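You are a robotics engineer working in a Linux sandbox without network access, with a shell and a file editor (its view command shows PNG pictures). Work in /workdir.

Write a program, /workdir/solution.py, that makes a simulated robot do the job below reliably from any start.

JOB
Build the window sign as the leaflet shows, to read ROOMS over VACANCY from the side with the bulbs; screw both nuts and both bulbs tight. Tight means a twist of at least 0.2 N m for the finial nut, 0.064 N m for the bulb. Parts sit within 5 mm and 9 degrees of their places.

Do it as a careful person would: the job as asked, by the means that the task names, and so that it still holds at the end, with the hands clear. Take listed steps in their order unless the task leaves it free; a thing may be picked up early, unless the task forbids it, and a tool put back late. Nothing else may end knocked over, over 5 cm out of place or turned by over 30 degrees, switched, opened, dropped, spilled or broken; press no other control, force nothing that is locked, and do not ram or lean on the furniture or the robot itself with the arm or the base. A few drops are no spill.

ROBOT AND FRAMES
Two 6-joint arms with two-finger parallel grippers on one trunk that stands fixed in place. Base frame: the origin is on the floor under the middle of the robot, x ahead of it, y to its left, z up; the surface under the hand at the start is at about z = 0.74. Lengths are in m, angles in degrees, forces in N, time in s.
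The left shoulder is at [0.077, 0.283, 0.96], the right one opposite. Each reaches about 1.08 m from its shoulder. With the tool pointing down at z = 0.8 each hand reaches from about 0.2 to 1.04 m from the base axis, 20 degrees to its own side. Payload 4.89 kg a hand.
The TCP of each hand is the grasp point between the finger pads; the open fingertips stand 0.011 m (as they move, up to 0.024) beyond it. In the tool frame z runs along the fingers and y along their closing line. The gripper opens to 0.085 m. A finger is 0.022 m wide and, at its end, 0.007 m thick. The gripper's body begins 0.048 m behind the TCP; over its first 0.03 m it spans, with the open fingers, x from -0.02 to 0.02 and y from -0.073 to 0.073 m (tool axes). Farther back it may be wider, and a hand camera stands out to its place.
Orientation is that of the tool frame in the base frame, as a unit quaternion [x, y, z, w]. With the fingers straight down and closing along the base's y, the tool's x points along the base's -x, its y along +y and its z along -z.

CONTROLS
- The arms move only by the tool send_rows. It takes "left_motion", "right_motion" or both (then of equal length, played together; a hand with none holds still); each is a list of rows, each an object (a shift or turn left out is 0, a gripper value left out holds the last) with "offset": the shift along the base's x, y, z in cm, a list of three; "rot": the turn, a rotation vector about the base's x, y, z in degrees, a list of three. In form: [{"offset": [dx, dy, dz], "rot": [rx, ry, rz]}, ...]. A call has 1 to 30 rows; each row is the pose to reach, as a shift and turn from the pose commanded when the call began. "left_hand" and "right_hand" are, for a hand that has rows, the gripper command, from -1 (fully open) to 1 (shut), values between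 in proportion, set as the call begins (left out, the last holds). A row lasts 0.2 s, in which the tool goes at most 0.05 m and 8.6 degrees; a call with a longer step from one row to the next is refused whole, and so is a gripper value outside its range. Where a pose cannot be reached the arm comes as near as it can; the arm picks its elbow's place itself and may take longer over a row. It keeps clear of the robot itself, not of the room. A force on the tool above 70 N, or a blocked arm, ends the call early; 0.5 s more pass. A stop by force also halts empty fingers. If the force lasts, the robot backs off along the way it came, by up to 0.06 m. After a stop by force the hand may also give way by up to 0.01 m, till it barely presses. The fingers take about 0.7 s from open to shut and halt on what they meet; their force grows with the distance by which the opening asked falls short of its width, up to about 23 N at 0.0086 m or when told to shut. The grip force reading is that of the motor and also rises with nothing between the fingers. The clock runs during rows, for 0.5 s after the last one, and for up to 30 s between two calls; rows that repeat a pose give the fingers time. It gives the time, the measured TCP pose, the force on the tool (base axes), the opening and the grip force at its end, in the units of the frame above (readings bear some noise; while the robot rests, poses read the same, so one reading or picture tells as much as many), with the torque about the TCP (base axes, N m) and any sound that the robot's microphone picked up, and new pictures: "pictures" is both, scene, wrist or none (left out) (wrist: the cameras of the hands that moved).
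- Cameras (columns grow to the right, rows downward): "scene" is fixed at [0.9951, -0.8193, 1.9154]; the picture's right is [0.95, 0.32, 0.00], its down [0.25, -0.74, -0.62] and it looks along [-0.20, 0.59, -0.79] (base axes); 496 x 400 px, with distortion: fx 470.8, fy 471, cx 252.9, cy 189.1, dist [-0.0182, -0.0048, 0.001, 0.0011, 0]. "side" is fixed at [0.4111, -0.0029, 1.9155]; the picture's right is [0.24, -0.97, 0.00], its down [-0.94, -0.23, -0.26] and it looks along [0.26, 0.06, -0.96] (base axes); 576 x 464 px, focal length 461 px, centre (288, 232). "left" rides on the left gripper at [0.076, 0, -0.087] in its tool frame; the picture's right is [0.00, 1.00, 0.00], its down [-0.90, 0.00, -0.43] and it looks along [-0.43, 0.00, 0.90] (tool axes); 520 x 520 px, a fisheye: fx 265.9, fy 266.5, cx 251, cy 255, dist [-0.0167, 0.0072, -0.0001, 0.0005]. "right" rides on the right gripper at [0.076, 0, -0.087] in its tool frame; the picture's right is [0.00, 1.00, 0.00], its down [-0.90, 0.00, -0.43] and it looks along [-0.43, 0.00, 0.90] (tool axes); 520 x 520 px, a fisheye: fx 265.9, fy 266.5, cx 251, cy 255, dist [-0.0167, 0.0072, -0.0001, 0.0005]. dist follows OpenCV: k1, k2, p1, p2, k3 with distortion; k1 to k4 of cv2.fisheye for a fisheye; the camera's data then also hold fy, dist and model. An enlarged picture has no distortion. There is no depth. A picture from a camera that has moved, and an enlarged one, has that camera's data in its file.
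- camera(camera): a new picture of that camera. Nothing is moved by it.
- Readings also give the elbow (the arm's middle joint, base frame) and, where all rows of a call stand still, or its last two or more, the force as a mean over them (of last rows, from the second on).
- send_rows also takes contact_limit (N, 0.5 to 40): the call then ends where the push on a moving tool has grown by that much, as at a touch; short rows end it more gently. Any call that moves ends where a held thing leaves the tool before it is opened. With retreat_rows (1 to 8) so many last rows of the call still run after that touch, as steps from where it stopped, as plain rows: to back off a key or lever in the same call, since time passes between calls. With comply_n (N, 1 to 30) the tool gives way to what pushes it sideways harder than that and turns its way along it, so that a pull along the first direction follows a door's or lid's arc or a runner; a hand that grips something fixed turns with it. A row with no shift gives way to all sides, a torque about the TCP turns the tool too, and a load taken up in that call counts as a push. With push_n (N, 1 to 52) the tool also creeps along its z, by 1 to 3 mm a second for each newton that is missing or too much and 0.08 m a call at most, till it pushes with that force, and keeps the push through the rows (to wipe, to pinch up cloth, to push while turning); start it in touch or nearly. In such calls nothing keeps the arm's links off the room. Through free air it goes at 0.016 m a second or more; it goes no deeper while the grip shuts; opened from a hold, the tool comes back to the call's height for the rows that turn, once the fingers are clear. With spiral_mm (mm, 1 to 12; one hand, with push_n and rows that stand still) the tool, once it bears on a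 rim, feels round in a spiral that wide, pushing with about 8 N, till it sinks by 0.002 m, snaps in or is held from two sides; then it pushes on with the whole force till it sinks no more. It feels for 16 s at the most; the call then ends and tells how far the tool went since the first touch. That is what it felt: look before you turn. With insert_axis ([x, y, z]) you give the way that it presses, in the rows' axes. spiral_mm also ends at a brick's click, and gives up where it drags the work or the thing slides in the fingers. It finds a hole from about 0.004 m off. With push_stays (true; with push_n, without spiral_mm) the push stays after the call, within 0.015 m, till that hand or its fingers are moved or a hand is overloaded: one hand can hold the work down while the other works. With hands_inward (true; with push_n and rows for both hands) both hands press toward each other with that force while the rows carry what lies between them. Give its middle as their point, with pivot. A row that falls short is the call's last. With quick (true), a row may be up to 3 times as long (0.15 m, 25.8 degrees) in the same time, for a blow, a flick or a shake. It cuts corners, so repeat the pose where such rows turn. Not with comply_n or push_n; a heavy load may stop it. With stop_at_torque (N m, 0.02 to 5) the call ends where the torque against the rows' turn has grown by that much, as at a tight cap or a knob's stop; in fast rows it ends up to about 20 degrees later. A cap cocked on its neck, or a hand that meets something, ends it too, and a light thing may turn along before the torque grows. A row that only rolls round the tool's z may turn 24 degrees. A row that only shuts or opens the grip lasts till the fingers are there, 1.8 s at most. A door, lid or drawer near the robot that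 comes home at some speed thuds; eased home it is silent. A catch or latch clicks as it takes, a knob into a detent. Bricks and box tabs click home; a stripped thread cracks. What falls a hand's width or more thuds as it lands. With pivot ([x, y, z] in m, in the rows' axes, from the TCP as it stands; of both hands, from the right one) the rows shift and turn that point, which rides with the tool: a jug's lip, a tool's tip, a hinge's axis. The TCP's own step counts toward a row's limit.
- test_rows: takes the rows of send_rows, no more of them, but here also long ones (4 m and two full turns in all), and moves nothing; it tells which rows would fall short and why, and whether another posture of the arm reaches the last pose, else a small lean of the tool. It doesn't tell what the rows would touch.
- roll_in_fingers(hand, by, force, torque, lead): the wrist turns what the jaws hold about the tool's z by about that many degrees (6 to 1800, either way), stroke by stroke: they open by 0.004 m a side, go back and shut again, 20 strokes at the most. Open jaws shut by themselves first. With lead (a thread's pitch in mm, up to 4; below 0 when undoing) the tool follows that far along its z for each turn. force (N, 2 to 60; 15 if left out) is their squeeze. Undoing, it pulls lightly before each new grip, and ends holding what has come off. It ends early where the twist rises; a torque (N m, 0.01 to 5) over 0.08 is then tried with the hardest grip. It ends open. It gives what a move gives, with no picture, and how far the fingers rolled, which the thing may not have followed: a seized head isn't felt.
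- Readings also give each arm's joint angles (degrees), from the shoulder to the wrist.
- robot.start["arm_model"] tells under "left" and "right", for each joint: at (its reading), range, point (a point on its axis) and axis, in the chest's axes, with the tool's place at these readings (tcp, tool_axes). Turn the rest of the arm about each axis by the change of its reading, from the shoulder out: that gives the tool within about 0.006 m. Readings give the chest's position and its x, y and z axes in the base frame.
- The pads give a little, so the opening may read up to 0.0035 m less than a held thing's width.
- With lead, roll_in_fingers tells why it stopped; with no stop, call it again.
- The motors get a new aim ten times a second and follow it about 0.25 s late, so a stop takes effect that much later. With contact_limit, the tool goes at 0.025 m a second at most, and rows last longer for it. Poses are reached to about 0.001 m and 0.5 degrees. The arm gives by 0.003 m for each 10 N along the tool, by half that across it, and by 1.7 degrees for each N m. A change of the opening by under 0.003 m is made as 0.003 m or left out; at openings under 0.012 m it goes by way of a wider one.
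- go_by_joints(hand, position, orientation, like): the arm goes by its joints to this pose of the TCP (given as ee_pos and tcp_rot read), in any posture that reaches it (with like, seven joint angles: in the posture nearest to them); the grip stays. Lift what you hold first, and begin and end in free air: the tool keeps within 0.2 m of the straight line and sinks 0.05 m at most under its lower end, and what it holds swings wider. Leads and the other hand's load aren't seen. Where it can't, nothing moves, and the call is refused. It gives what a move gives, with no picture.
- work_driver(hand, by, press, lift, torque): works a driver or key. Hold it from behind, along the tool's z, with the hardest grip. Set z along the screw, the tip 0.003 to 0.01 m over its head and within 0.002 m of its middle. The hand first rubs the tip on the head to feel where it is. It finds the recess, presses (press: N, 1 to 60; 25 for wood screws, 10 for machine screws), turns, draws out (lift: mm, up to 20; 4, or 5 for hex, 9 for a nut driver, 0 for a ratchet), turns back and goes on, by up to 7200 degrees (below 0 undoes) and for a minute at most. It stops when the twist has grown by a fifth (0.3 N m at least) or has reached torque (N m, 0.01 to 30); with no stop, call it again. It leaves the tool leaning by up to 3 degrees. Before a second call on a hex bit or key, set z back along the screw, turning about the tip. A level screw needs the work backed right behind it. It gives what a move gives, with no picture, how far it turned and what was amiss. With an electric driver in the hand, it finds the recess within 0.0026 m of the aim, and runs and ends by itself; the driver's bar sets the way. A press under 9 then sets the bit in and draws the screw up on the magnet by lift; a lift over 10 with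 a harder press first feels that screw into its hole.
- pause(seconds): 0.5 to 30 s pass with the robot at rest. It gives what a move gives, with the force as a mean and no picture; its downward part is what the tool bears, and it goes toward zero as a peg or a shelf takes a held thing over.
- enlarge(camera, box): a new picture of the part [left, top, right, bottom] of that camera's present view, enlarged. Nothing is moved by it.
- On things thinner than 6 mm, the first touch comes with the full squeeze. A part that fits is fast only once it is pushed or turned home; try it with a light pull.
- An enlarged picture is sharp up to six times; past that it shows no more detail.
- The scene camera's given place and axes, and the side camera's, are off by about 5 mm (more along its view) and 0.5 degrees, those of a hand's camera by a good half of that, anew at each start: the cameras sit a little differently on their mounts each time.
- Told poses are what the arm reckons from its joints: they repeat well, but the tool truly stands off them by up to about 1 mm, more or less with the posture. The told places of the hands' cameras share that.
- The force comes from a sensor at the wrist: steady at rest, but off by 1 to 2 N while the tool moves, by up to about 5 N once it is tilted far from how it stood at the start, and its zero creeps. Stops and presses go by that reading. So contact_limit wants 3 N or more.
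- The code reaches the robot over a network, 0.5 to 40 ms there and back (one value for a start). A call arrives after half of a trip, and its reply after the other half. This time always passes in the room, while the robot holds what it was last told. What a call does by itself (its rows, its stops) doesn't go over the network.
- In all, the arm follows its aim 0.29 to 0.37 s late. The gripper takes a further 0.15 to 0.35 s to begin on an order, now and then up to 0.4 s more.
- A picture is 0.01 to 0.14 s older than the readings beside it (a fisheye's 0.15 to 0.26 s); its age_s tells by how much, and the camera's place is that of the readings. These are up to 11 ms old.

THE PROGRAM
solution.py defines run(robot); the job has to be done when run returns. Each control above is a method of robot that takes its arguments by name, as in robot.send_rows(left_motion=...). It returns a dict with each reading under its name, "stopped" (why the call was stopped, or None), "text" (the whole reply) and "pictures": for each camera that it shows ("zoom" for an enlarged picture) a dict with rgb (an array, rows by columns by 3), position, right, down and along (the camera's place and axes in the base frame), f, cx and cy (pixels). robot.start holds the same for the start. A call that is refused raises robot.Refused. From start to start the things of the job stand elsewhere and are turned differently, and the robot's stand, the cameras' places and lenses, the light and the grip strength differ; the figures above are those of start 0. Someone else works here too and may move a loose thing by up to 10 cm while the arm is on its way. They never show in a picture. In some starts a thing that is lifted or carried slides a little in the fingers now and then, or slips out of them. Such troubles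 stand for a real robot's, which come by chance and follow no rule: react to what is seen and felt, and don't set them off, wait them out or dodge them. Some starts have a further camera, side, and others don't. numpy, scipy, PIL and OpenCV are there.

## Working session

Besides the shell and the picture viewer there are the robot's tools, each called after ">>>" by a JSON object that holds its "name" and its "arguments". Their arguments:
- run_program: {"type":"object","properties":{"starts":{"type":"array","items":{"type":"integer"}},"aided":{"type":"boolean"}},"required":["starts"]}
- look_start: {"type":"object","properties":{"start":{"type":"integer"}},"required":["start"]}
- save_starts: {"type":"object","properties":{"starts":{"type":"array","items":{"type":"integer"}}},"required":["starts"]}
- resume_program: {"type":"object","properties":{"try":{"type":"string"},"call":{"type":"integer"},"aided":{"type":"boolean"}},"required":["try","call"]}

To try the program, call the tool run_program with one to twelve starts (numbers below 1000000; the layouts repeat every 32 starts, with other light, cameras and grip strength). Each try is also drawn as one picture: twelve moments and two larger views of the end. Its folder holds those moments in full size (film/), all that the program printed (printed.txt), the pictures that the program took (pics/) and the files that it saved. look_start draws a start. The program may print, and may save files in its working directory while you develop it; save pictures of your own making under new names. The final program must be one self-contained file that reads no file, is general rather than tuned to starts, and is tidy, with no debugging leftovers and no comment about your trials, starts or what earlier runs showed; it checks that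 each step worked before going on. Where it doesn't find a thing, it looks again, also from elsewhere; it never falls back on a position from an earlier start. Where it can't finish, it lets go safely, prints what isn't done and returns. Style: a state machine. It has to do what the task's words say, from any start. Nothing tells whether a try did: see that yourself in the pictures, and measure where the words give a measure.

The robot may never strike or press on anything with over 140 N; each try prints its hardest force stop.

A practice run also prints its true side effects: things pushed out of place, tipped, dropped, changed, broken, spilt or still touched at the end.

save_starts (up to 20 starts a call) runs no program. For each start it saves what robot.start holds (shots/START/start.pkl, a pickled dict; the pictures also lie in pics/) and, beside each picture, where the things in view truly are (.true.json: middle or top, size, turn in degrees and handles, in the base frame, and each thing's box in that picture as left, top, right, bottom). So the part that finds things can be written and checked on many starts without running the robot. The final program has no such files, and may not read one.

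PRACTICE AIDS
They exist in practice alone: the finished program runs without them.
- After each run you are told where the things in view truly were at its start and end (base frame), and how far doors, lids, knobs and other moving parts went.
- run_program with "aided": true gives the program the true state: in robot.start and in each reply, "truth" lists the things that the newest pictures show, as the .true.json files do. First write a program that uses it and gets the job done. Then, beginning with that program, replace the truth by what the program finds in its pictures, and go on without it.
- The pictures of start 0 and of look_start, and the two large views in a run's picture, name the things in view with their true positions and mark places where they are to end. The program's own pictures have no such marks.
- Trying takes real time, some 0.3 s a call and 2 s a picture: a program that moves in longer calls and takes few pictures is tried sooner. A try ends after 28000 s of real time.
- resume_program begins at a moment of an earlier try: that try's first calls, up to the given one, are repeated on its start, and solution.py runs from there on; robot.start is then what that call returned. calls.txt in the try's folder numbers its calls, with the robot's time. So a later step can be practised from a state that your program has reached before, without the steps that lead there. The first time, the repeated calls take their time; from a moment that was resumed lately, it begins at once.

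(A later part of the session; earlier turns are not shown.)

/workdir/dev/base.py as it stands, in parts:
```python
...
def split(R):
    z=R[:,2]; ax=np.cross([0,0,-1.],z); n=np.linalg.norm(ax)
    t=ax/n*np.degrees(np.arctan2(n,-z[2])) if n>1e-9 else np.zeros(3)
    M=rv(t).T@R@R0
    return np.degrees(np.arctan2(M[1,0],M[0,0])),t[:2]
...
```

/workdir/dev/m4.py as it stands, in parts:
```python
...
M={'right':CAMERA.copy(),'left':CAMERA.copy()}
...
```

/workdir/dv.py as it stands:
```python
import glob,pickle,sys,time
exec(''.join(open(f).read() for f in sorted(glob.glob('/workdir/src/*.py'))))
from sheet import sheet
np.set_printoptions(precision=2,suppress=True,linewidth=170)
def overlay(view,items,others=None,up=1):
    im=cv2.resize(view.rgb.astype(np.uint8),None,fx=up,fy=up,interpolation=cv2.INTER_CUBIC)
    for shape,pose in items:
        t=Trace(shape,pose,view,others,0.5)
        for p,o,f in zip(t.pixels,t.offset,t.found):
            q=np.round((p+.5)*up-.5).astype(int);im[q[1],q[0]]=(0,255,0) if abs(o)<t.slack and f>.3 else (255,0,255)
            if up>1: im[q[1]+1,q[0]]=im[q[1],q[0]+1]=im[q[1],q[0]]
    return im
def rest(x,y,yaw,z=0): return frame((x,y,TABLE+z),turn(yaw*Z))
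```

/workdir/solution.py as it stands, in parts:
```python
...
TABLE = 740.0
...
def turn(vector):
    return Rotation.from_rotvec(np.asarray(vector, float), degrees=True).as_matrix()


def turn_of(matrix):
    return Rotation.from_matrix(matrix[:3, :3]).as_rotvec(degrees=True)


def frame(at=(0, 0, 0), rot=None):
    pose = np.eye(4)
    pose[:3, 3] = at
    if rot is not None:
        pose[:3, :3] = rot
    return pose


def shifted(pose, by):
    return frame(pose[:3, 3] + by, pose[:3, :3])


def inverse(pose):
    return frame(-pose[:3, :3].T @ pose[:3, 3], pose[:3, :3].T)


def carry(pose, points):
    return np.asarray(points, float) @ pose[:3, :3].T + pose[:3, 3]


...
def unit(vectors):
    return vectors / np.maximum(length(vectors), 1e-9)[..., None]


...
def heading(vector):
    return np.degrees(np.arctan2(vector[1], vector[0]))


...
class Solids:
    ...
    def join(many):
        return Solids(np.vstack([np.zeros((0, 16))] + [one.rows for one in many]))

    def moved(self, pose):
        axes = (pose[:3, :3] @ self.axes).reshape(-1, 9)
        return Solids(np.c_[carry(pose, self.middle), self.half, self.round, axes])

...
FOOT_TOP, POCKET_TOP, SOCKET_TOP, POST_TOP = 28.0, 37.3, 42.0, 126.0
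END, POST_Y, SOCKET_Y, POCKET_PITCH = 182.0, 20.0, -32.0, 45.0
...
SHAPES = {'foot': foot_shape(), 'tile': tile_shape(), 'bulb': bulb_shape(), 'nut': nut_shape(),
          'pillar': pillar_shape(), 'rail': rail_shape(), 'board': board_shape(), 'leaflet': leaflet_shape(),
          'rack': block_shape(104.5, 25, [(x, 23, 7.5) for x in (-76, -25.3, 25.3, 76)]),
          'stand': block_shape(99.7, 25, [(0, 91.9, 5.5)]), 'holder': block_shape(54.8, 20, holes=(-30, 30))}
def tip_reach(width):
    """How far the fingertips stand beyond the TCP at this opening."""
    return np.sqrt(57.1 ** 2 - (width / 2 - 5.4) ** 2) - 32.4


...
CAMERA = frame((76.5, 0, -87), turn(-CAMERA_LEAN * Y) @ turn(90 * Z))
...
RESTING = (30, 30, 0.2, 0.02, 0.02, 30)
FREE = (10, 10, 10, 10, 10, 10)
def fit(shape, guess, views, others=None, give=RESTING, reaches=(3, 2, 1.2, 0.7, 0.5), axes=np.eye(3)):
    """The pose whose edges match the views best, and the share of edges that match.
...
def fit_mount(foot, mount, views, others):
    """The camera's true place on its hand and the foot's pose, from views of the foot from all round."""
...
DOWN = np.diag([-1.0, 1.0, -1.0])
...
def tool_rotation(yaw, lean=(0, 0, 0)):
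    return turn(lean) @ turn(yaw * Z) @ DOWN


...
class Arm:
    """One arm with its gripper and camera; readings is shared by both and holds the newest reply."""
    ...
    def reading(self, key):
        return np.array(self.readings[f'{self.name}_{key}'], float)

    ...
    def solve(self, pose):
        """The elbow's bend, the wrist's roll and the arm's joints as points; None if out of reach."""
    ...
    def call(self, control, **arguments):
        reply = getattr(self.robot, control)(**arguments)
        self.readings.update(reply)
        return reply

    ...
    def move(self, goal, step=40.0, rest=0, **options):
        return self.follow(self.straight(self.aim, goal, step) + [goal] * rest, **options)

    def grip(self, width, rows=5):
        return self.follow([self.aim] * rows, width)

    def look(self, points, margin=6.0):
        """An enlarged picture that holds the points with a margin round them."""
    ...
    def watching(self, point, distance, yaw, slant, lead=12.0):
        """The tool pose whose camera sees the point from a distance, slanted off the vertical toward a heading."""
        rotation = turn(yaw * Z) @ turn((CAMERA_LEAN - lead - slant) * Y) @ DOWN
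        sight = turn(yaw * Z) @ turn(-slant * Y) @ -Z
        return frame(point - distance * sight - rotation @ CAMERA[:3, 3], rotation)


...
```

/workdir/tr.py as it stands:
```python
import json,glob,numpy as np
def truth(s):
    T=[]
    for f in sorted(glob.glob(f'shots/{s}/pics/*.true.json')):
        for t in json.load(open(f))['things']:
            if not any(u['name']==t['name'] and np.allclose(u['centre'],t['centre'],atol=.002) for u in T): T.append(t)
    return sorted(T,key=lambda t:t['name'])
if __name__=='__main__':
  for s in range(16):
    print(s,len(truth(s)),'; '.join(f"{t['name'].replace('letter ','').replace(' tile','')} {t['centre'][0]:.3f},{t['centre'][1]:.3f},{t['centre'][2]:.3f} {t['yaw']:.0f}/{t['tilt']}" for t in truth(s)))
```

View /tmp/s6.png

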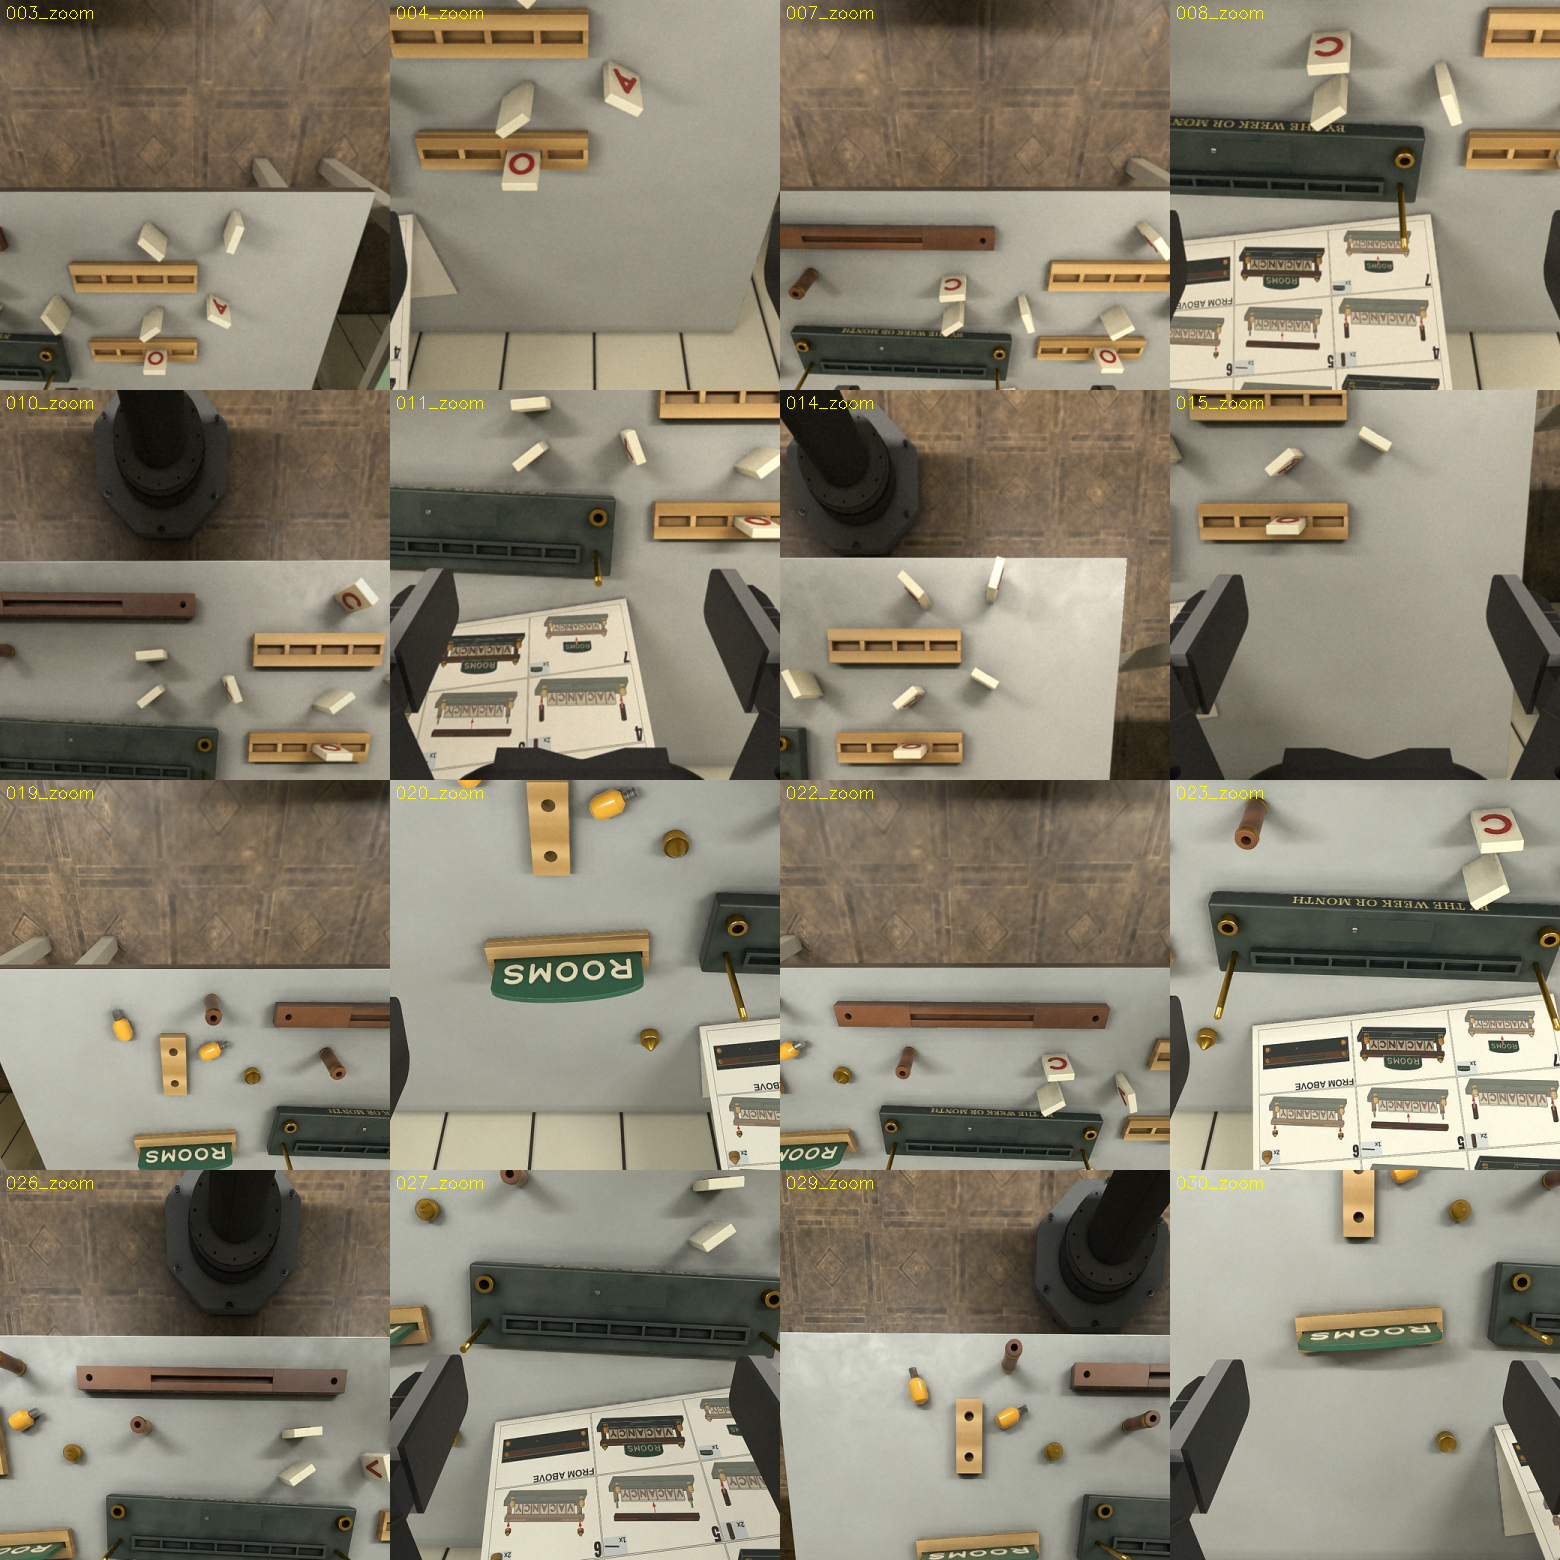

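View /tmp/s10.png

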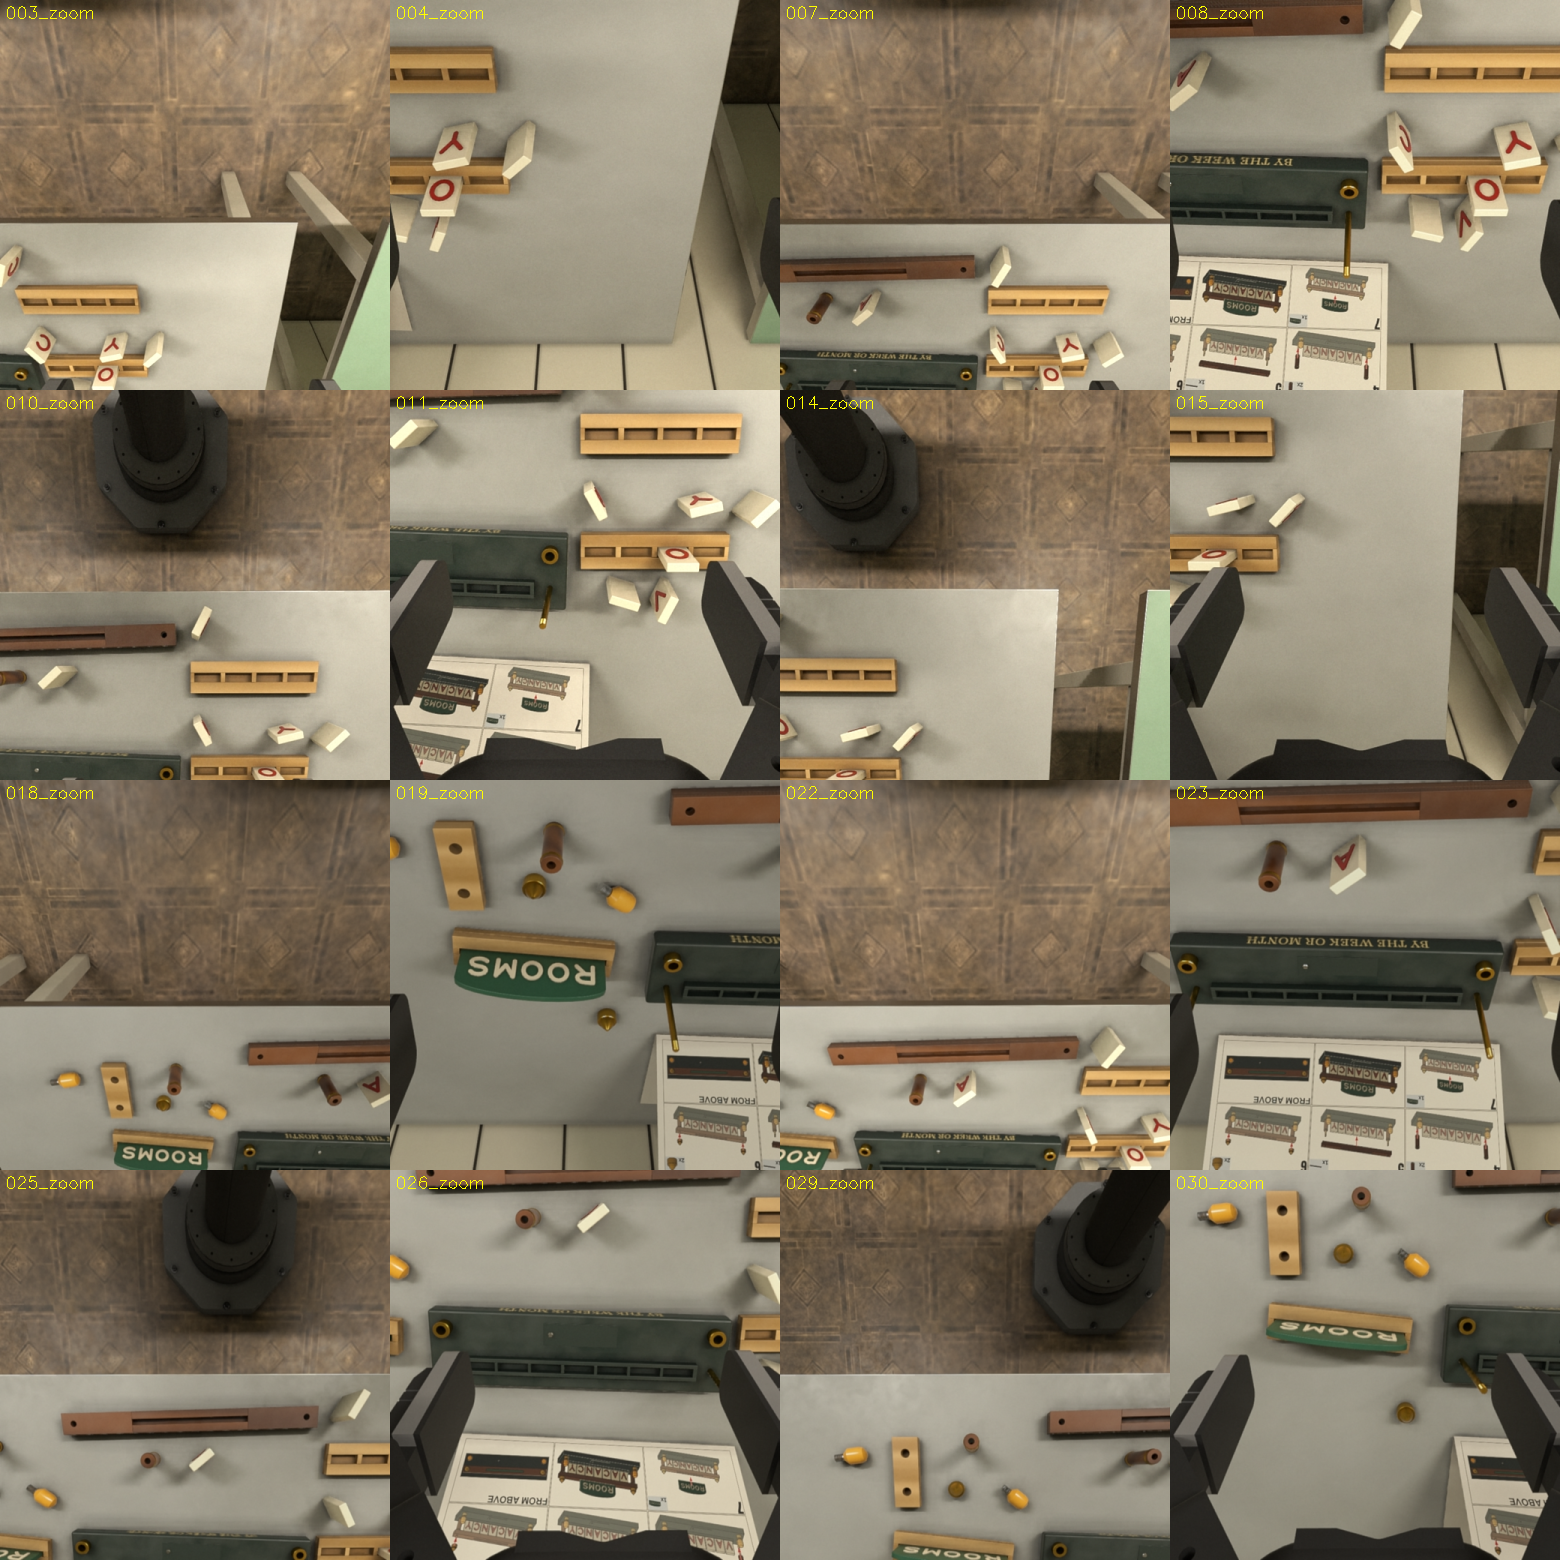

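```bash
cd /workdir && python tr.py; python - <<'E'
import json
print(json.dumps(json.load(open('/workdir/shots/0/pics/000_scene.true.json')))[:2500])
E
cat runs/008_start6/calls.txt | head -8; cat dev/base.py | head -60
```

```text
0 16 bulb 0.637,-0.055,0.752 144/93; bulb 0.648,-0.243,0.752 -174/93; finial nut 0.873,-0.076,0.754 146/0; finial nut 0.929,-0.144,0.754 90/0; a 0.652,0.193,0.772 -178/0; a 0.898,0.071,0.772 47/0; c 0.547,0.409,0.772 -43/0; c 0.691,0.332,0.772 15/0; n 0.694,0.534,0.772 112/0; v 0.889,0.152,0.772 -180/0; y 0.893,0.348,0.772 38/0; pillar 0.892,0.019,0.773 -93/0; pillar 0.676,0.075,0.773 -4/0; rooms board 0.846,-0.365,0.786 -71/0; sign foot 0.770,0.009,0.803 -91/0; top rail 0.531,-0.043,0.750 -86/0
1 16 bulb 0.860,-0.412,0.752 91/90; bulb 0.789,-0.313,0.752 41/93; finial nut 0.537,-0.220,0.754 28/0; finial nut 0.580,-0.295,0.754 -173/0; a 0.912,0.205,0.772 -165/0; a 0.686,0.373,0.772 -175/0; c 0.763,0.540,0.772 -171/0; c 0.506,0.093,0.772 -66/0; n 0.555,0.302,0.772 -110/0; v 0.858,0.446,0.772 94/0; y 0.913,0.481,0.772 -78/0; pillar 0.533,-0.344,0.773 -147/0; pillar 0.702,-0.229,0.773 -152/0; rooms board 0.885,-0.224,0.786 -116/0; sign foot 0.735,0.077,0.803 -89/0; top rail 0.603,0.013,0.750 -80/0
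2 16 bulb 0.479,-0.425,0.752 -136/93; bulb 0.540,-0.364,0.752 8/93; finial nut 0.478,-0.069,0.754 41/0; finial nut 0.885,-0.127,0.754 71/0; a 0.766,0.026,0.772 108/0; a 0.870,0.013,0.772 160/0; c 0.835,0.299,0.772 -176/0; c 0.499,0.265,0.772 -70/0; n 0.498,0.331,0.772 7/0; v 0.662,0.315,0.772 -166/0; y 0.778,0.159,0.772 -1/0; pillar 0.482,-0.260,0.773 117/0; pillar 0.598,-0.326,0.773 -147/0; rooms board 0.814,-0.398,0.786 -97/0; sign foot 0.660,-0.083,0.803 88/0; top rail 0.541,-0.051,0.750 -92/0
3 16 bulb 0.625,-0.212,0.752 106/90; bulb 0.716,-0.384,0.752 -175/93; finial nut 0.659,-0.146,0.754 -66/0; finial nut 0.667,-0.010,0.754 -58/0; a 0.690,0.193,0.772 -9/0; a 0.963,0.069,0.772 -135/0; c 0.683,0.240,0.772 157/0; c 0.899,0.106,0.772 112/0; n 0.860,0.317,0.772 -90/0; v 0.842,0.404,0.772 125/0; y 0.699,0.354,0.772 164/0; pillar 0.904,-0.369,0.773 158/0; pillar 0.609,-0.392,0.773 -25/0; rooms board 0.822,-0.421,0.786 -96/0; sign foot 0.793,-0.078,0.803 -94/0; top rail 0.541,-0.170,0.750 90/0
4 16 bulb 0.712,-0.563,0.752 50/93; bulb 0.774,-0.287,0.752 148/93; finial nut 0.630,-0.301,0.754 -46/0; finial nut 0.578,-0.314,0.754 104/0; a 0.530,0.308,0.772 162/0; a 0.706,0.524,0.772 -18/0; c 0.671,0.134,0.772 18/0; c 0.908,0.441,0.772 163/0; n 0.627,0.555,0.772 -26/0; v 0.878,0.211,0.772 12/0; y 0.603,0.156,0.772 -179/0; pillar 0.524,-0.422,0.773 174/0; pillar 0.569,-0.252,0.773 135/0; rooms board 0.868,-0.347,0.786 -104/0; sign foot 0.771,0.010,0.803 -90/0; top rail 0.533,0.049,0.750 -87/0
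5 16 bulb 0.654,-0.426,0.752 -103/93; bulb 0.617,-0.014,0.752 -54/93; finial nut 0.632,-0.182,0.754 71/0; finial nut 0.598,-0.445,0.754 4/0; a 0.639,0.135,0.772 -105/0; a 0.918,0.157,0.772 -102/0; c 0.534,0.414,0.772 137/0; c 0.868,0.363,0.772 124/0; n 0.684,0.538,0.772 158/0; v 0.603,0.257,0.772 -87/0; y 0.918,0.225,0.772 -180/0; pillar 0.969,-0.347,0.773 63/0; pillar 0.915,-0.057,0.773 151/0; rooms board 0.881,-0.229,0.786 -98/0; sign foot 0.768,0.060,0.803 -90/0; top rail 0.535,-0.026,0.750 86/0
6 16 bulb 0.615,-0.523,0.752 -69/93; bulb 0.656,-0.380,0.752 -153/90; finial nut 0.708,-0.313,0.754 -136/0; finial nut 1.041,-0.315,0.754 -55/0; a 0.738,0.043,0.772 127/0; a 0.719,0.443,0.772 -120/0; c 0.596,0.342,0.772 46/0; c 0.677,0.045,0.772 -85/0; n 0.747,0.329,0.772 129/0; v 0.727,0.167,0.772 22/0; y 0.582,0.459,0.772 163/0; pillar 0.668,-0.194,0.773 -41/0; pillar 0.581,-0.385,0.773 -116/0; rooms board 0.869,-0.430,0.786 -86/0; sign foot 0.839,-0.058,0.803 -93/0; top rail 0.601,-0.090,0.750 -91/0
7 16 bulb 0.685,-0.506,0.752 -173/93; bulb 0.674,-0.231,0.752 -170/93; finial nut 0.710,-0.028,0.754 -149/0; finial nut 0.930,-0.197,0.754 18/0; a 0.942,0.147,0.772 92/0; a 1.018,0.216,0.772 127/0; c 0.941,0.255,0.772 -2/0; c 0.705,0.142,0.772 23/0; n 0.581,0.276,0.772 34/0; v 0.922,-0.039,0.772 -52/0; y 0.606,0.458,0.772 104/0; pillar 0.942,-0.327,0.773 -117/0; pillar 0.937,-0.256,0.773 -82/0; rooms board 0.839,-0.411,0.786 -76/0; sign foot 0.822,-0.061,0.803 -90/0; top rail 0.609,-0.094,0.750 -92/0
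8 16 bulb 0.694,-0.322,0.752 -38/93; bulb 0.823,-0.453,0.752 -147/93; finial nut 0.655,-0.629,0.754 47/0; finial nut 0.518,-0.359,0.754 -6/0; a 0.679,0.303,0.772 -75/0; a 0.865,0.294,0.772 -79/0; c 0.689,0.194,0.772 -10/0; c 0.896,0.193,0.772 67/0; n 0.536,0.307,0.772 -7/0; v 0.604,-0.077,0.772 -118/0; y 0.662,0.409,0.772 16/0; pillar 0.598,-0.161,0.773 -177/0; pillar 0.596,-0.360,0.773 115/0; rooms board 0.940,-0.500,0.786 -106/0; sign foot 0.808,-0.136,0.803 -91/0; top rail 0.539,-0.123,0.750 -93/0
9 16 bulb 0.558,-0.518,0.752 -85/93; bulb 0.639,-0.504,0.752 -106/93; finial nut 0.681,-0.252,0.754 50/0; finial nut 0.496,-0.457,0.754 134/0; a 0.794,0.204,0.772 -79/0; a 0.464,0.288,0.772 135/0; c 0.507,0.542,0.772 -143/0; c 0.485,0.439,0.772 -67/0; n 0.584,0.050,0.772 168/0; v 0.805,0.101,0.772 -24/0; y 0.595,0.495,0.772 75/0; pillar 0.510,-0.343,0.773 -52/0; pillar 0.691,-0.415,0.773 70/0; rooms board 0.857,-0.341,0.786 -80/0; sign foot 0.692,0.009,0.803 -94/0; top rail 0.511,-0.073,0.750 -96/0
10 16 bulb 0.712,-0.632,0.752 15/93; bulb 0.777,-0.372,0.752 -31/93; finial nut 0.765,-0.465,0.754 -46/0; finial nut 1.000,-0.377,0.754 -97/0; a 0.715,-0.103,0.772 -51/0; a 0.932,0.160,0.772 72/0; c 0.640,0.120,0.772 152/0; c 0.800,0.122,0.772 -151/0; n 0.812,0.329,0.772 137/0; v 0.941,0.216,0.772 -23/0; y 0.806,0.255,0.772 -76/0; pillar 0.695,-0.440,0.773 150/0; pillar 0.717,-0.181,0.773 -64/0; rooms board 0.869,-0.472,0.786 -97/0; sign foot 0.899,-0.121,0.803 -92/0; top rail 0.657,-0.120,0.750 -89/0
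11 16 bulb 0.790,-0.397,0.752 -28/93; bulb 0.683,-0.453,0.752 -130/93; finial nut 0.672,-0.328,0.754 141/0; finial nut 0.563,-0.159,0.754 45/0; a 0.737,0.063,0.772 96/0; a 0.583,0.349,0.772 118/0; c 0.601,0.407,0.772 -170/0; c 0.952,-0.084,0.772 -177/0; n 0.736,0.241,0.772 118/0; v 0.913,0.294,0.772 -11/0; y 0.917,0.407,0.772 -140/0; pillar 0.956,-0.229,0.773 -156/0; pillar 0.572,-0.277,0.773 13/0; rooms board 0.866,-0.323,0.786 -91/0; sign foot 0.837,0.026,0.803 -87/0; top rail 0.649,-0.051,0.750 -94/0
12 16 bulb 0.715,-0.284,0.752 -126/93; bulb 0.628,-0.018,0.752 -174/93; finial nut 0.694,-0.015,0.754 86/0; finial nut 0.796,-0.321,0.754 -106/0; a 0.668,0.210,0.772 47/0; a 0.756,0.409,0.772 -28/0; c 0.903,0.457,0.772 -132/0; c 0.952,0.265,0.772 -68/0; n 0.772,0.561,0.772 -59/0; v 1.011,0.288,0.772 -14/0; y 0.906,0.170,0.772 32/0; pillar 0.850,-0.315,0.773 146/0; pillar 0.900,-0.201,0.773 96/0; rooms board 0.925,-0.348,0.786 -95/0; sign foot 0.797,0.004,0.803 -93/0; top rail 0.585,0.027,0.750 -90/0
13 16 bulb 0.699,-0.324,0.752 133/93; bulb 0.839,-0.375,0.752 -77/93; finial nut 0.814,-0.074,0.754 -38/0; finial nut 0.624,-0.547,0.754 69/0; a 0.483,0.214,0.772 -43/0; a 0.575,0.455,0.772 -14/0; c 0.649,0.250,0.772 171/0; c 0.671,0.296,0.772 83/0; n 0.835,0.218,0.772 112/0; v 0.708,0.451,0.772 123/0; y 0.497,0.398,0.772 118/0; pillar 0.827,-0.306,0.773 137/0; pillar 0.680,-0.267,0.773 -160/0; rooms board 0.768,-0.385,0.786 -90/0; sign foot 0.693,-0.026,0.803 -89/0; top rail 0.538,-0.025,0.750 -109/0
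14 16 bulb 0.578,-0.532,0.752 141/93; bulb 0.475,-0.424,0.752 -46/93; finial nut 0.591,-0.355,0.754 -109/0; finial nut 0.748,-0.327,0.754 -149/0; a 0.487,0.198,0.772 -143/0; a 0.648,0.289,0.772 134/0; c 0.500,0.360,0.772 -37/0; c 0.856,0.156,0.772 25/0; n 0.841,0.248,0.772 62/0; v 0.829,-0.057,0.772 -33/0; y 0.624,0.431,0.772 -61/0; pillar 0.535,-0.342,0.773 74/0; pillar 0.626,-0.113,0.773 163/0; rooms board 0.862,-0.340,0.786 -113/0; sign foot 0.724,-0.039,0.803 -91/0; top rail 0.546,-0.061,0.750 81/0
15 16 bulb 1.010,-0.203,0.752 78/93; bulb 0.837,-0.429,0.752 -14/93; finial nut 0.832,-0.300,0.754 -169/0; finial nut 0.691,-0.460,0.754 -14/0; a 0.796,0.261,0.772 -53/0; a 0.949,0.198,0.772 -135/0; c 0.686,0.507,0.772 -159/0; c 0.791,0.374,0.772 34/0; n 0.763,0.492,0.772 18/0; v 0.643,0.343,0.772 129/0; y 0.741,0.097,0.772 -66/0; pillar 0.667,-0.338,0.773 122/0; pillar 0.733,-0.182,0.773 101/0; rooms board 0.982,-0.343,0.786 -73/0; sign foot 0.854,-0.007,0.803 -89/0; top rail 0.667,-0.041,0.750 -86/0
{"time_s": 0.0, "things": [{"name": "sign foot", "centre": [0.77, 0.009, 0.803], "size": [0.41, 0.11, 0.126], "yaw": -91.0, "tilt": 0, "foot_top_z": [0.74, 0.866], "box": [226, 141, 305, 268]}, {"name": "letter v tile", "centre": [0.889, 0.152, 0.772], "size": [0.04, 0.014, 0.064], "yaw": -180.0, "tilt": 0, "foot_top_z": [0.74, 0.804], "box": [310, 168, 325, 187]}, {"name": "letter a tile", "centre": [0.652, 0.193, 0.772], "size": [0.04, 0.014, 0.064], "yaw": -178.0, "tilt": 0, "foot_top_z": [0.74, 0.804], "box": [245, 142, 257, 160]}, {"name": "letter c tile", "centre": [0.547, 0.409, 0.772], "size": [0.04, 0.014, 0.064], "yaw": -43.0, "tilt": 0, "foot_top_z": [0.74, 0.804], "box": [240, 92, 248, 112]}, {"name": "letter a tile", "centre": [0.898, 0.071, 0.772], "size": [0.04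, 0.014, 0.064], "yaw": 47.0, "tilt": 0, "foot_top_z": [0.74, 0.804], "box": [308, 187, 322, 205]}, {"name": "letter n tile", "centre": [0.694, 0.534, 0.772], "size": [0.04, 0.014, 0.064], "yaw": 112.0, "tilt": 0, "foot_top_z": [0.74, 0.804], "box": [289, 80, 294, 100]}, {"name": "letter c tile", "centre": [0.691, 0.332, 0.772], "size": [0.04, 0.014, 0.064], "yaw": 15.0, "tilt": 0, "foot_top_z": [0.74, 0.804], "box": [269, 118, 281, 133]}, {"name": "letter y tile", "centre": [0.893, 0.348, 0.772], "size": [0.04, 0.014, 0.064], "yaw": 38.0, "tilt": 0, "foot_top_z": [0.74, 0.804], "box": [326, 127, 340, 145]}, {"name": "top rail", "centre": [0.531, -0.043, 0.75], "size": [0.4, 0.032, 0.02], "yaw": -86.0, "tilt": 0, "foot_top_z": [0.74, 0.76], "box": [161, 149, 215, 255]}, {"name": "rooms board", "centre": [0.846, -0.365, 0.786], "size": [0.18, 0.008, 0.077], "yaw": -71.0, "tilt": 0, "foot_top_z": [0.748, 0.825], "box": [249, 283, 254, 359]}, {"name": "pillar", "centre": [0.892, 0.019, 0.773], "size": [0.021, 0.02, 0.066], "yaw": -93.0, "tilt": 0, "foot_top_z": [0.74, 0.806], "box": [303, 200, 312, 218]}, {"name": "pillar", "centre": [0.676, 0.075, 0.773], "size": [0.021, 0.02, 0.066], "yaw": -4.0, "tilt": 0, "foot_top_z": [0.74, 0.806], "box": [243, 168, 250, 187]}, {"name": "finial nut", "centre": [0.873, -0.076, 0.754], "size": [0.027, 0.026, 0.029], "yaw": 146.0, "tilt": 0, "foot_top_z": [0.74, 0.769], "box": [287, 232, 298, 243]}, {"name": "bulb", "centre": [0.637, -0.055, 0.752], "size": [0.025, 0.025, 0.05], "yaw": 144.0, "tilt": 93, "foot_top_z": [0.735, 0.77], "box": [212, 205, 228, 216]}, {"name": "finial nut", "centre": [0.929, -0.144, 0.754], "size": [0.027, 0.026, 0.029], "ya
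1 2.1 s send_rows
2 4.9 s send_rows
3 4.9 s enlarge
4 5.0 s enlarge
5 7.9 s send_rows
6 8.0 s enlarge
7 8.0 s enlarge
8 10.5 s send_rows
import numpy as np, cv2, pickle
from scipy.spatial.transform import Rotation as Rot
R0=np.diag([-1.,1,-1]); SIDE={'left':1,'right':-1}
CAMP=np.array([0.0765,0,-0.087])
def rz(a): return Rot.from_euler('z',a,degrees=True).as_matrix()
def rv(v): return Rot.from_rotvec(np.asarray(v,float),degrees=True).as_matrix()
def ik(arm,p,R):
    s=SIDE[arm]; P=p-0.242*R[:,2]-np.array([.06,.42*s,.96])
    r=np.hypot(P[0],P[1])
    if r<0.15: return None
    h=np.degrees(np.arctan2(P[1],P[0])+np.arcsin(s*.134/r))
    phi,a,b=Rot.from_matrix(rz(-h)@R@R0).as_euler('YXZ',degrees=True)
    u=np.sqrt(r*r-.134**2)-.1*np.cos(np.radians(phi)); w=P[2]+.1*np.sin(np.radians(phi))
    c=(u*u+w*w-.425**2-.392**2)/(2*.425*.392)
    if abs(c)>1: return None
    q3=np.arccos(c); q1=np.arctan2(u,w)-np.arctan2(.392*np.sin(q3),.425+.392*c)
    q1,q3=np.degrees([q1,q3])
    return np.array([-s*h,q1,0,q3,q1+q3-phi,90+s*a,s*b])
def pose(yaw,tilt=(0,0)):
    return rv([tilt[0],tilt[1],0])@rz(yaw)@R0
def split(R):
    z=R[:,2]; ax=np.cross([0,0,-1.],z); n=np.linalg.norm(ax)
    t=ax/n*np.degrees(np.arctan2(n,-z[2])) if n>1e-9 else np.zeros(3)
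    M=rv(t).T@R@R0
    return np.degrees(np.arctan2(M[1,0],M[0,0])),t[:2]
class Bot:
    def __init__(s,robot): s.r=robot; s.last=robot.start; s.n=0
    def note(s,r):
        s.n+=1
        if 'left_ee_pos' in r: s.last=r
        return r
    def tcp(s,arm): return np.array(s.last[arm+'_ee_pos']),Rot.from_quat(s.last[arm+'_tcp_rot']).as_matrix()
    def go(s,arm,p,R=None,hand=None,step=0.04,hold=0,**kw):
        p=np.asarray(p,float);p0,Ra=s.tcp(arm)
        if R is None: R=Ra
        y0,t0=split(Ra);y1,t1=split(R)
        q=ik(arm,p,R);qa=s.last[arm+'_joint angles'];sd=SIDE[arm]
        if q is None: print('no ik',p);q=np.array(qa)
        want=sd*((q[6]-qa[6])-(q[0]-qa[0]))
        dy=(y1-y0+180)%360-180; dy+=360*round((want-dy)/360)
        n=int(np.ceil(max(np.linalg.norm(p-p0)/step,(abs(dy)+np.linalg.norm(t1-t0))/8,1)))
        way=[(p0+(p-p0)*k/n,pose(y0+dy*k/n,t0+(t1-t0)*k/n)) for k in range(1,n+1)]+[(p,R)]*hold
        pa=p0
        while way:
            part,way=way[:20],way[20:]
            rows=[{'offset':((a-pa)*100).tolist(),'rot':Rot.from_matrix(b@Ra.T).as_rotvec(degrees=True).tolist()} for a,b in part]
            k={arm+'_motion':rows}
            if hand is not None:k[arm+'_hand']=hand
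            r=s.note(s.r.send_rows(**k,**kw))
            if r['stopped']: print('stopped',r['stopped']);break
            pa,Ra=part[-1]
        return r
    def cam(s,arm):
        p,R=s.tcp(arm);a=np.radians(25.5)
        return p+R@CAMP, R@np.array([[0,1,0],[-np.cos(a),0,-np.sin(a)],[-np.sin(a),0,np.cos(a)]]).T
    def zoom(s,arm,X,rad):
        c,A=s.cam(arm);d=A.T@(np.asarray(X)-c);L=np.linalg.norm(d)
        th=np.arccos(d[2]/L);u=d[:2]/max(np.hypot(*d[:2]),1e-9)*th*266+[251,255]
        h=max(rad/L*266,43)
        box=[max(u[0]-h,0),max(u[1]-h,0),min(u[0]+h,519),min(u[1]+h,519)]
```

```bash
cd /workdir && cat dev/dims.py dev/m4.py | head -90; python - <<'E'
import pickle,numpy as np
np.set_printoptions(precision=4,suppress=True)
print(pickle.load(open('/tmp/M.pkl','rb')))
E
```

```text
exec(open('dv.py').read())
def dimfit(make,par,sets,mounts,freemount=False,reaches=(4,3,2,1.5,1,.7,.5,.5),give=(30,30,.05,.01,.01,30),prior=3):
    """sets: list of [pose, [(arm,view)...]]"""
    names=list(par);p=np.array([par[n] for n in names],float)+0.00123;p0=p.copy();arms=list(mounts)
    n=len(p);N0=n+6*len(sets)+6*len(arms);nv=sum(len(s[1]) for s in sets);N=N0+3*nv;off=np.zeros((nv,3))
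    for reach in reaches:
        S=make(**dict(zip(names,p)));Ss=[make(**dict(zip(names,p+1e-5*np.eye(n)[i]))) for i in range(n)]
        rows=[];trs=[];vi=-1
        for si,(pose,vs) in enumerate(sets):
            for arm,v in vs:
                vi+=1;v.place(mounts[arm]);v.pose=shifted(v.pose,off[vi]);v.eye=v.pose[:3,3];t=Trace(S,pose,v,None,reach);J=np.zeros((len(t.points),N))
                e=carry(inverse(pose),v.eye);P0=carry(pose,S.outline(e)[0])
                if not len(J): continue
                from scipy.spatial import cKDTree
                idx=cKDTree(P0).query(t.points)[1]
                for i in range(n):
                    P1=Ss[i].outline(e)[0]
                    if len(P1)==len(P0): J[:,i]=dot(t.pull,(carry(pose,P1)-P0)[idx])/1e-5
                J[:,n+6*si:n+6*si+6]=t.motion(carry(pose,S.middle))
                k=n+6*len(sets)+6*arms.index(arm)
                J[:,k:k+6]=-t.motion(v.eye)@np.kron(np.eye(2),v.tool[:3,:3])
                J[:,N0+3*vi:N0+3*vi+3]=-t.pull;rows.append(J);trs.append(t)
        sig=np.r_[[prior]*n,list(give)*len(sets),([4,4,4,.5,.5,.5] if freemount else [1e-4]*6)*len(arms),[.4]*(3*nv)]
        st=solve_step(rows,trs,np.diag(sig**-2.),np.r_[p-p0,np.zeros(N0-n),off.ravel()]);off+=st[N0:].reshape(-1,3)
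        p+=st[:n]
        for si,s in enumerate(sets): s[0]=nudged(s[0],st[n+6*si:n+6*si+6],carry(s[0],S.middle))
        for ai,a in enumerate(arms):
            k=n+6*len(sets)+6*ai;mounts[a]=nudged(mounts[a],st[k:k+6],mounts[a][:3,3])
    print({k:round(float(v),2) for k,v in zip(names,p)})
    for s in sets: print('  pose',s[0][:3,3],turn_of(s[0]))
    print('  agree',[round(float(np.divide(*t.agreement())),2) for t in trs])
    print('  off rms',np.sqrt((off**2).mean(0)),np.abs(off).max())
    if freemount:
        for a,m in mounts.items(): print(a,m[:3,3]-CAMERA[:3,3],turn_of(m@inverse(CAMERA)))
    return make(**dict(zip(names,p)))
V=pickle.load(open('runs/007_start0/views.pkl','rb'))
def vs(name,arm=None): return [(a,View(p,CAMERA,85)) for n,a,p in V if n==name and arm in(None,a)]
exec(open('dev/dims.py').read())
def foot(L,W,H,rad,rl,rw,pt,py,pitch,pl,pw,sx,sy,sr,st,hr,px,qy,pr,ptop,ch,tr,ridge=True):
    s=Shape('dark')
    s.box((-L,-W,0),(L,W,H),radius=rad,weight=.4)
    if ridge:
      s.box((-rl,py-rw,15),(rl,py+rw,pt),weight=.3)
      for x in pitch*np.arange(-3,4): s.opening((x-pl,x+pl),(py-pw,py+pw),pt,.5)
    for k in(-1,1):
        s.lathe([(sr,H),(sr,st-.6),(sr-.6,st)],(k*sx,sy),(1,),'brass');s.hole((k*sx,sy,st),hr)
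        s.lathe([(pr,H),(pr,ptop-ch),(tr,ptop)],(k*px,qy),(1,2),'brass')
    return s.finish()
M={'right':CAMERA.copy(),'left':CAMERA.copy()}
sets=[[rest(770,9,-91),vs('foot','right')],[rest(770,9,-91),vs('foot','left')]]
par=dict(L=205,W=55,H=28,rad=3,rl=160.5,rw=11.7,pt=37.5,py=20,pitch=45,pl=20.5,pw=6.6,sx=182,sy=-32,sr=11,st=42,hr=6.6,px=182,qy=20,pr=4,ptop=126,ch=1.2,tr=2.8)
print([round(v.grain,2) for s in sets for a,v in s[1]])
SHAPES['foot']=foot(**par,ridge=False)
for s,a in zip(sets,M):
    s[0],M[a],q=fit_mount(s[0],CAMERA,[v for _,v in s[1]],None);print(q,s[0][:3,3],M[a][:3,3]-CAMERA[:3,3],turn_of(M[a]@inverse(CAMERA)))
S=dimfit(foot,par,sets,M,True,reaches=(1.5,1.5,1.2,1,1,.7,.5,.5,.5))
pickle.dump(M,open('/tmp/M.pkl','wb'))
sheet([overlay(v,[(S,sets[0][0])],up=2)[::1] for a,v in sets[0][1][3:12:8]],2,'/tmp/a.png')

def bulb(r0,z1,r1,z2,r2,z3,r3,z4,r4,z5):
    s=Shape('orange');s.lathe([(r0,0),(r0,z1)],rims=(0,),weight=.5);s.lathe([(r1,z1),(r2,z2),(r2,z3),(r3,z4),(r4,z5)],rims=(1,2,3,4));return s.finish()
ims=[]
def go(make,par,pose,views,pick,**kw):
    S=make(**par);
    for a,v in views: v.place(M[a])
    pose,q=fit(S,pose,[v for a,v in views],give=kw.get('give',RESTING),reaches=(4,3,2,1.5,1))
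    sets=[[pose,views]];S=dimfit(make,par,sets,M,reaches=(2,1.5,1.2,1,1,.7,.5,.5,.5),**kw)
    for k in pick: ims.append(overlay(views[k][1],[(S,sets[0][0])]))
go(bulb,dict(r0=5.7,z1=15,r1=6,z2=22,r2=12.5,z3=39.5,r3=10.5,z4=46,r4=4,z5=50),frame((648,-218,752.5),turn(90*X)),vs('bulb'),[1,2],give=(3,3,1,3,3,3))
def nut(r0,z1,r1,z2,r2,z3,r3,z4,r4):
    s=Shape('brass');s.lathe([(r0,0),(r0,z1),(r1,z2),(r2,z2),(r3,z3),(r4,z4)],rims=(0,1,3,5));return s.finish()
go(nut,dict(r0=13,z1=13,r1=12,z2=14,r2=9.5,r3=7.5,z3=20,r4=2,z4=29),rest(873,-76,0),vs('nut'),[0,2])
def pillar(r,h,hr):
    s=Shape('brown');s.lathe([(r,0),(r,h)],rims=(0,1));s.hole((0,0,h),hr);return s.finish()
go(pillar,dict(r=10,h=66,hr=4.6),rest(676,75,0),vs('pillar'),[0])
def rail(L,W,H,sl,sw,e,hr):
    s=Shape('brown');s.box((-L,-W,0),(L,W,H));s.opening((-sl,sl),(-sw,sw),H);[s.hole((k*e,0,H),hr) for k in (-1,1)];return s.finish()
go(rail,dict(L=200,W=16,H=20,sl=91,sw=4.5,e=182,hr=5),rest(531,-43,-86),vs('rail'),[3,5])
def board(L,T,h0,h1):
    s=Shape('green');arc=np.linspace(1,-1,13)
    cs=[np.array([x,0,z]) for x,z in [(-L,10),(L,10)]+list(zip(arc*L,h1-(h1-h0)*arc**2))]
    for a,b in zip(cs[1:],cs[2:]+cs[:1]):
        for f in(-Y,Y): s.straight(a+T*f,b+T*f,f,unit(np.cross(Y,a-b)))
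    s.box((-L,-T,0),(L,T,h0),weight=0);return s.finish()
go(board,dict(L=90,T=3,h0=58,h1=77),rest(846,-365,-71,8),vs('board'),[0,4])
def blk(L,W,H,pl=0,pw=0,pitch=0,hr=0):
    s=Shape('wood');s.box((-L,-W,0),(L,W,H))
    if pl: [s.opening((x-pl,x+pl),(-pw,pw),H) for x in (pitch*(np.arange(4)-1.5) if pitch else [0])]
    if hr: [s.hole((k*pitch,0,H),hr) for k in(-1,1)]
    return s.finish()
{'right': array([[ -0.0051,  -0.9025,  -0.4307,  79.7032],
       [  1.    ,  -0.0044,  -0.0026,   1.0572],
       [  0.0004,  -0.4307,   0.9025, -84.7083],
       [  0.    ,   0.    ,   0.    ,   1.    ]]), 'left': array([[  0.0005,  -0.903 ,  -0.4296,  77.2239],
       [  1.    ,   0.0001,   0.001 ,  -1.4511],
       [ -0.0009,  -0.4296,   0.903 , -84.3974],
       [  0.    ,   0.    ,   0.    ,   1.    ]])}
```

```bash
cd /workdir && cat > dev/lib.py <<'E'
import pickle
np.set_printoptions(precision=2,suppress=True,linewidth=170)
def rest(x,y,yaw,z=0): return frame((x,y,TABLE+z),turn(yaw*Z))
def say(arm,tag=''):
    r=arm.readings
    print(f"[{tag}] t={r['time_s']} pos={arm.pose[:3,3]} w={arm.width:.1f} gf={r[arm.name+'_grasp_force']} F={arm.reading('force')} M={np.round(arm.reading('moment'),3).tolist()} stopped={r['stopped']}")
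def txt(arm):
    print('   TEXT:',' | '.join(l for l in arm.readings['text'].split('\n') if not l.startswith(('left_','right_','chest','time_s')))[:900])
def calibrate(arm,foot,ends=(1,)):
    vs=[]
    for yaw,slant,x in ((0,25,182),(80,25,182),(-80,25,182),(160,15,182),(0,20,-100)):
        P=carry(foot,(x*ends[0],0,50));pose=arm.watching(P,330,yaw,slant)
        if arm.solve(pose) is None: print('skip',yaw);continue
        arm.move(pose,rest=3);vs.append(arm.look(P,90))
    foot,arm.mount,q=fit_mount(foot,CAMERA,vs,None)
    print('cal',foot[:3,3],heading(foot[:3,0]),q,arm.mount[:3,3]-CAMERA[:3,3])
    return foot
def locate(arm,kind,guess,give=RESTING,yaws=(0,70)):
    S=SHAPES[kind];P=carry(guess,S.middle);vs=[]
    for yaw in yaws:
        arm.move(arm.watching(P,300,yaw,15),rest=3);vs.append(arm.look(carry(guess,S.hull)))
    pose,q=fit(S,guess,vs,give=give);print(kind,pose[:3,3],turn_of(pose),round(q,2));return pose
def inhand(arm,kind,grasp,give=FREE):
    S=SHAPES[kind];g=arm.pose@grasp;v=arm.look(carry(g,S.hull));p,q=fit(S,g,[v],give=give,axes=arm.pose[:3,:3])
    d=inverse(arm.pose)@p;print('inhand',kind,carry(d,S.middle)-carry(grasp,S.middle),turn_of(d@inverse(grasp)),round(q,2));return d
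def up(arm,z=960):
    p=arm.aim.copy();p[2,3]=max(z,p[2,3]);arm.move(p)
E
cat > dev/e6.py <<'E'
def run(robot):
    readings=dict(robot.start);L,R=[Arm(robot,n,readings) for n in('left','right')]
    L.move(frame((400,560,1100),DOWN))
    foot=calibrate(R,rest(770,9,-91))
    S=SHAPES['bulb']
    b=locate(R,'bulb',frame((648,-218,752.5),turn(6*Z)@turn(90*X)),give=(3,3,1,3,3,3))
    a=unit(b[:3,2]*(1,1,0));c=carry(b,(0,0,28))
    z=unit(-a-Z);x=unit(-a+Z);rot=np.c_[x,np.cross(z,x),z]
    pick=frame(c-(tip_reach(25)-4.5)*z,rot);print(R.solve(pick))
    R.move(shifted(pick,150*Z),width=42);R.move(shifted(pick,25*Z));R.move(pick,rest=2,contact_limit=8);say(R,'at')
    R.grip(0);say(R,'shut');txt(R)
    grasp=inverse(R.pose)@b
    R.move(shifted(pick,150*Z));say(R,'lifted');txt(R)
    grasp=inhand(R,'bulb',grasp,give=(3,.2,3,1,8,1))
    sock=carry(foot,(END,SOCKET_Y,SOCKET_TOP))
    # tool comes from the front
    best=None
    for yaw in range(0,360,10):
        tool=frame(sock,turn(yaw*Z))@inverse(grasp)
        s=R.solve(tool)
        if s is not None and (best is None or tool[0,2]>best[0,2]): best=tool
    tool=best;print(tool,R.solve(tool))
    R.move(shifted(tool,120*Z));R.move(shifted(tool,12*Z),rest=3);say(R,'over')
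    grasp2=inhand(R,'bulb',grasp,give=(3,.2,3,1,8,1))
    v=R.look(sock,40);foot2,q=fit(SHAPES['foot'],foot,[v],SHAPES['bulb'].solids.moved(R.pose@grasp2),give=(1,1,.1,.01,.01,.05));print(foot2[:3,3]-foot[:3,3],q)
    sock=carry(foot2,(END,SOCKET_Y,SOCKET_TOP));tip=(R.pose@grasp2)[:3,3];print('err',sock-tip,(R.pose@grasp2)[:3,2])
    goal=shifted(R.aim,sock-tip-20*Z)
    R.move(shifted(goal,23*Z),rest=2);say(R,'near')
    R.move(goal,step=2,contact_limit=4);say(R,'in');txt(R);print('depth',(R.pose@grasp2)[:3,3]-sock)
    R.call('pause',seconds=.6);say(R,'paused');R.look(sock,40)
    R.grip(40);say(R,'open');txt(R);R.look(sock,40)
    R.move(shifted(R.aim,-40*R.aim[:3,2]));up(R);txt(R)
    guess=frame(sock-5*Z)
    b=locate(R,'bulb',guess,give=(.5,.5,5,5,5,1))
    top=frame(np.r_[sock[:2],b[2,3]+24+tip_reach(25)],tool_rotation(90+heading(foot[:3,0])))
    R.move(shifted(top,120*Z),width=40);R.move(top,rest=2,contact_limit=8);say(R,'top')
    for k in range(5):
        R.call('roll_in_fingers',hand='right',by=720,force=15,torque=0.1,lead=2.0);R.aim=R.pose;say(R,'rolled');txt(R);R.look(sock,40)
        print({k:v for k,v in readings.items() if not k.startswith(('left','right','chest','pictures','text','truth'))})
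        if readings['stopped']:break
    up(R)
    b=locate(R,'bulb',frame(sock-12*Z),give=(.5,.5,5,5,5,1));print(b[:3,3]-sock)
E
cat src/*.py dev/lib.py dev/e6.py > solution.py
```

```text
(no output)
```

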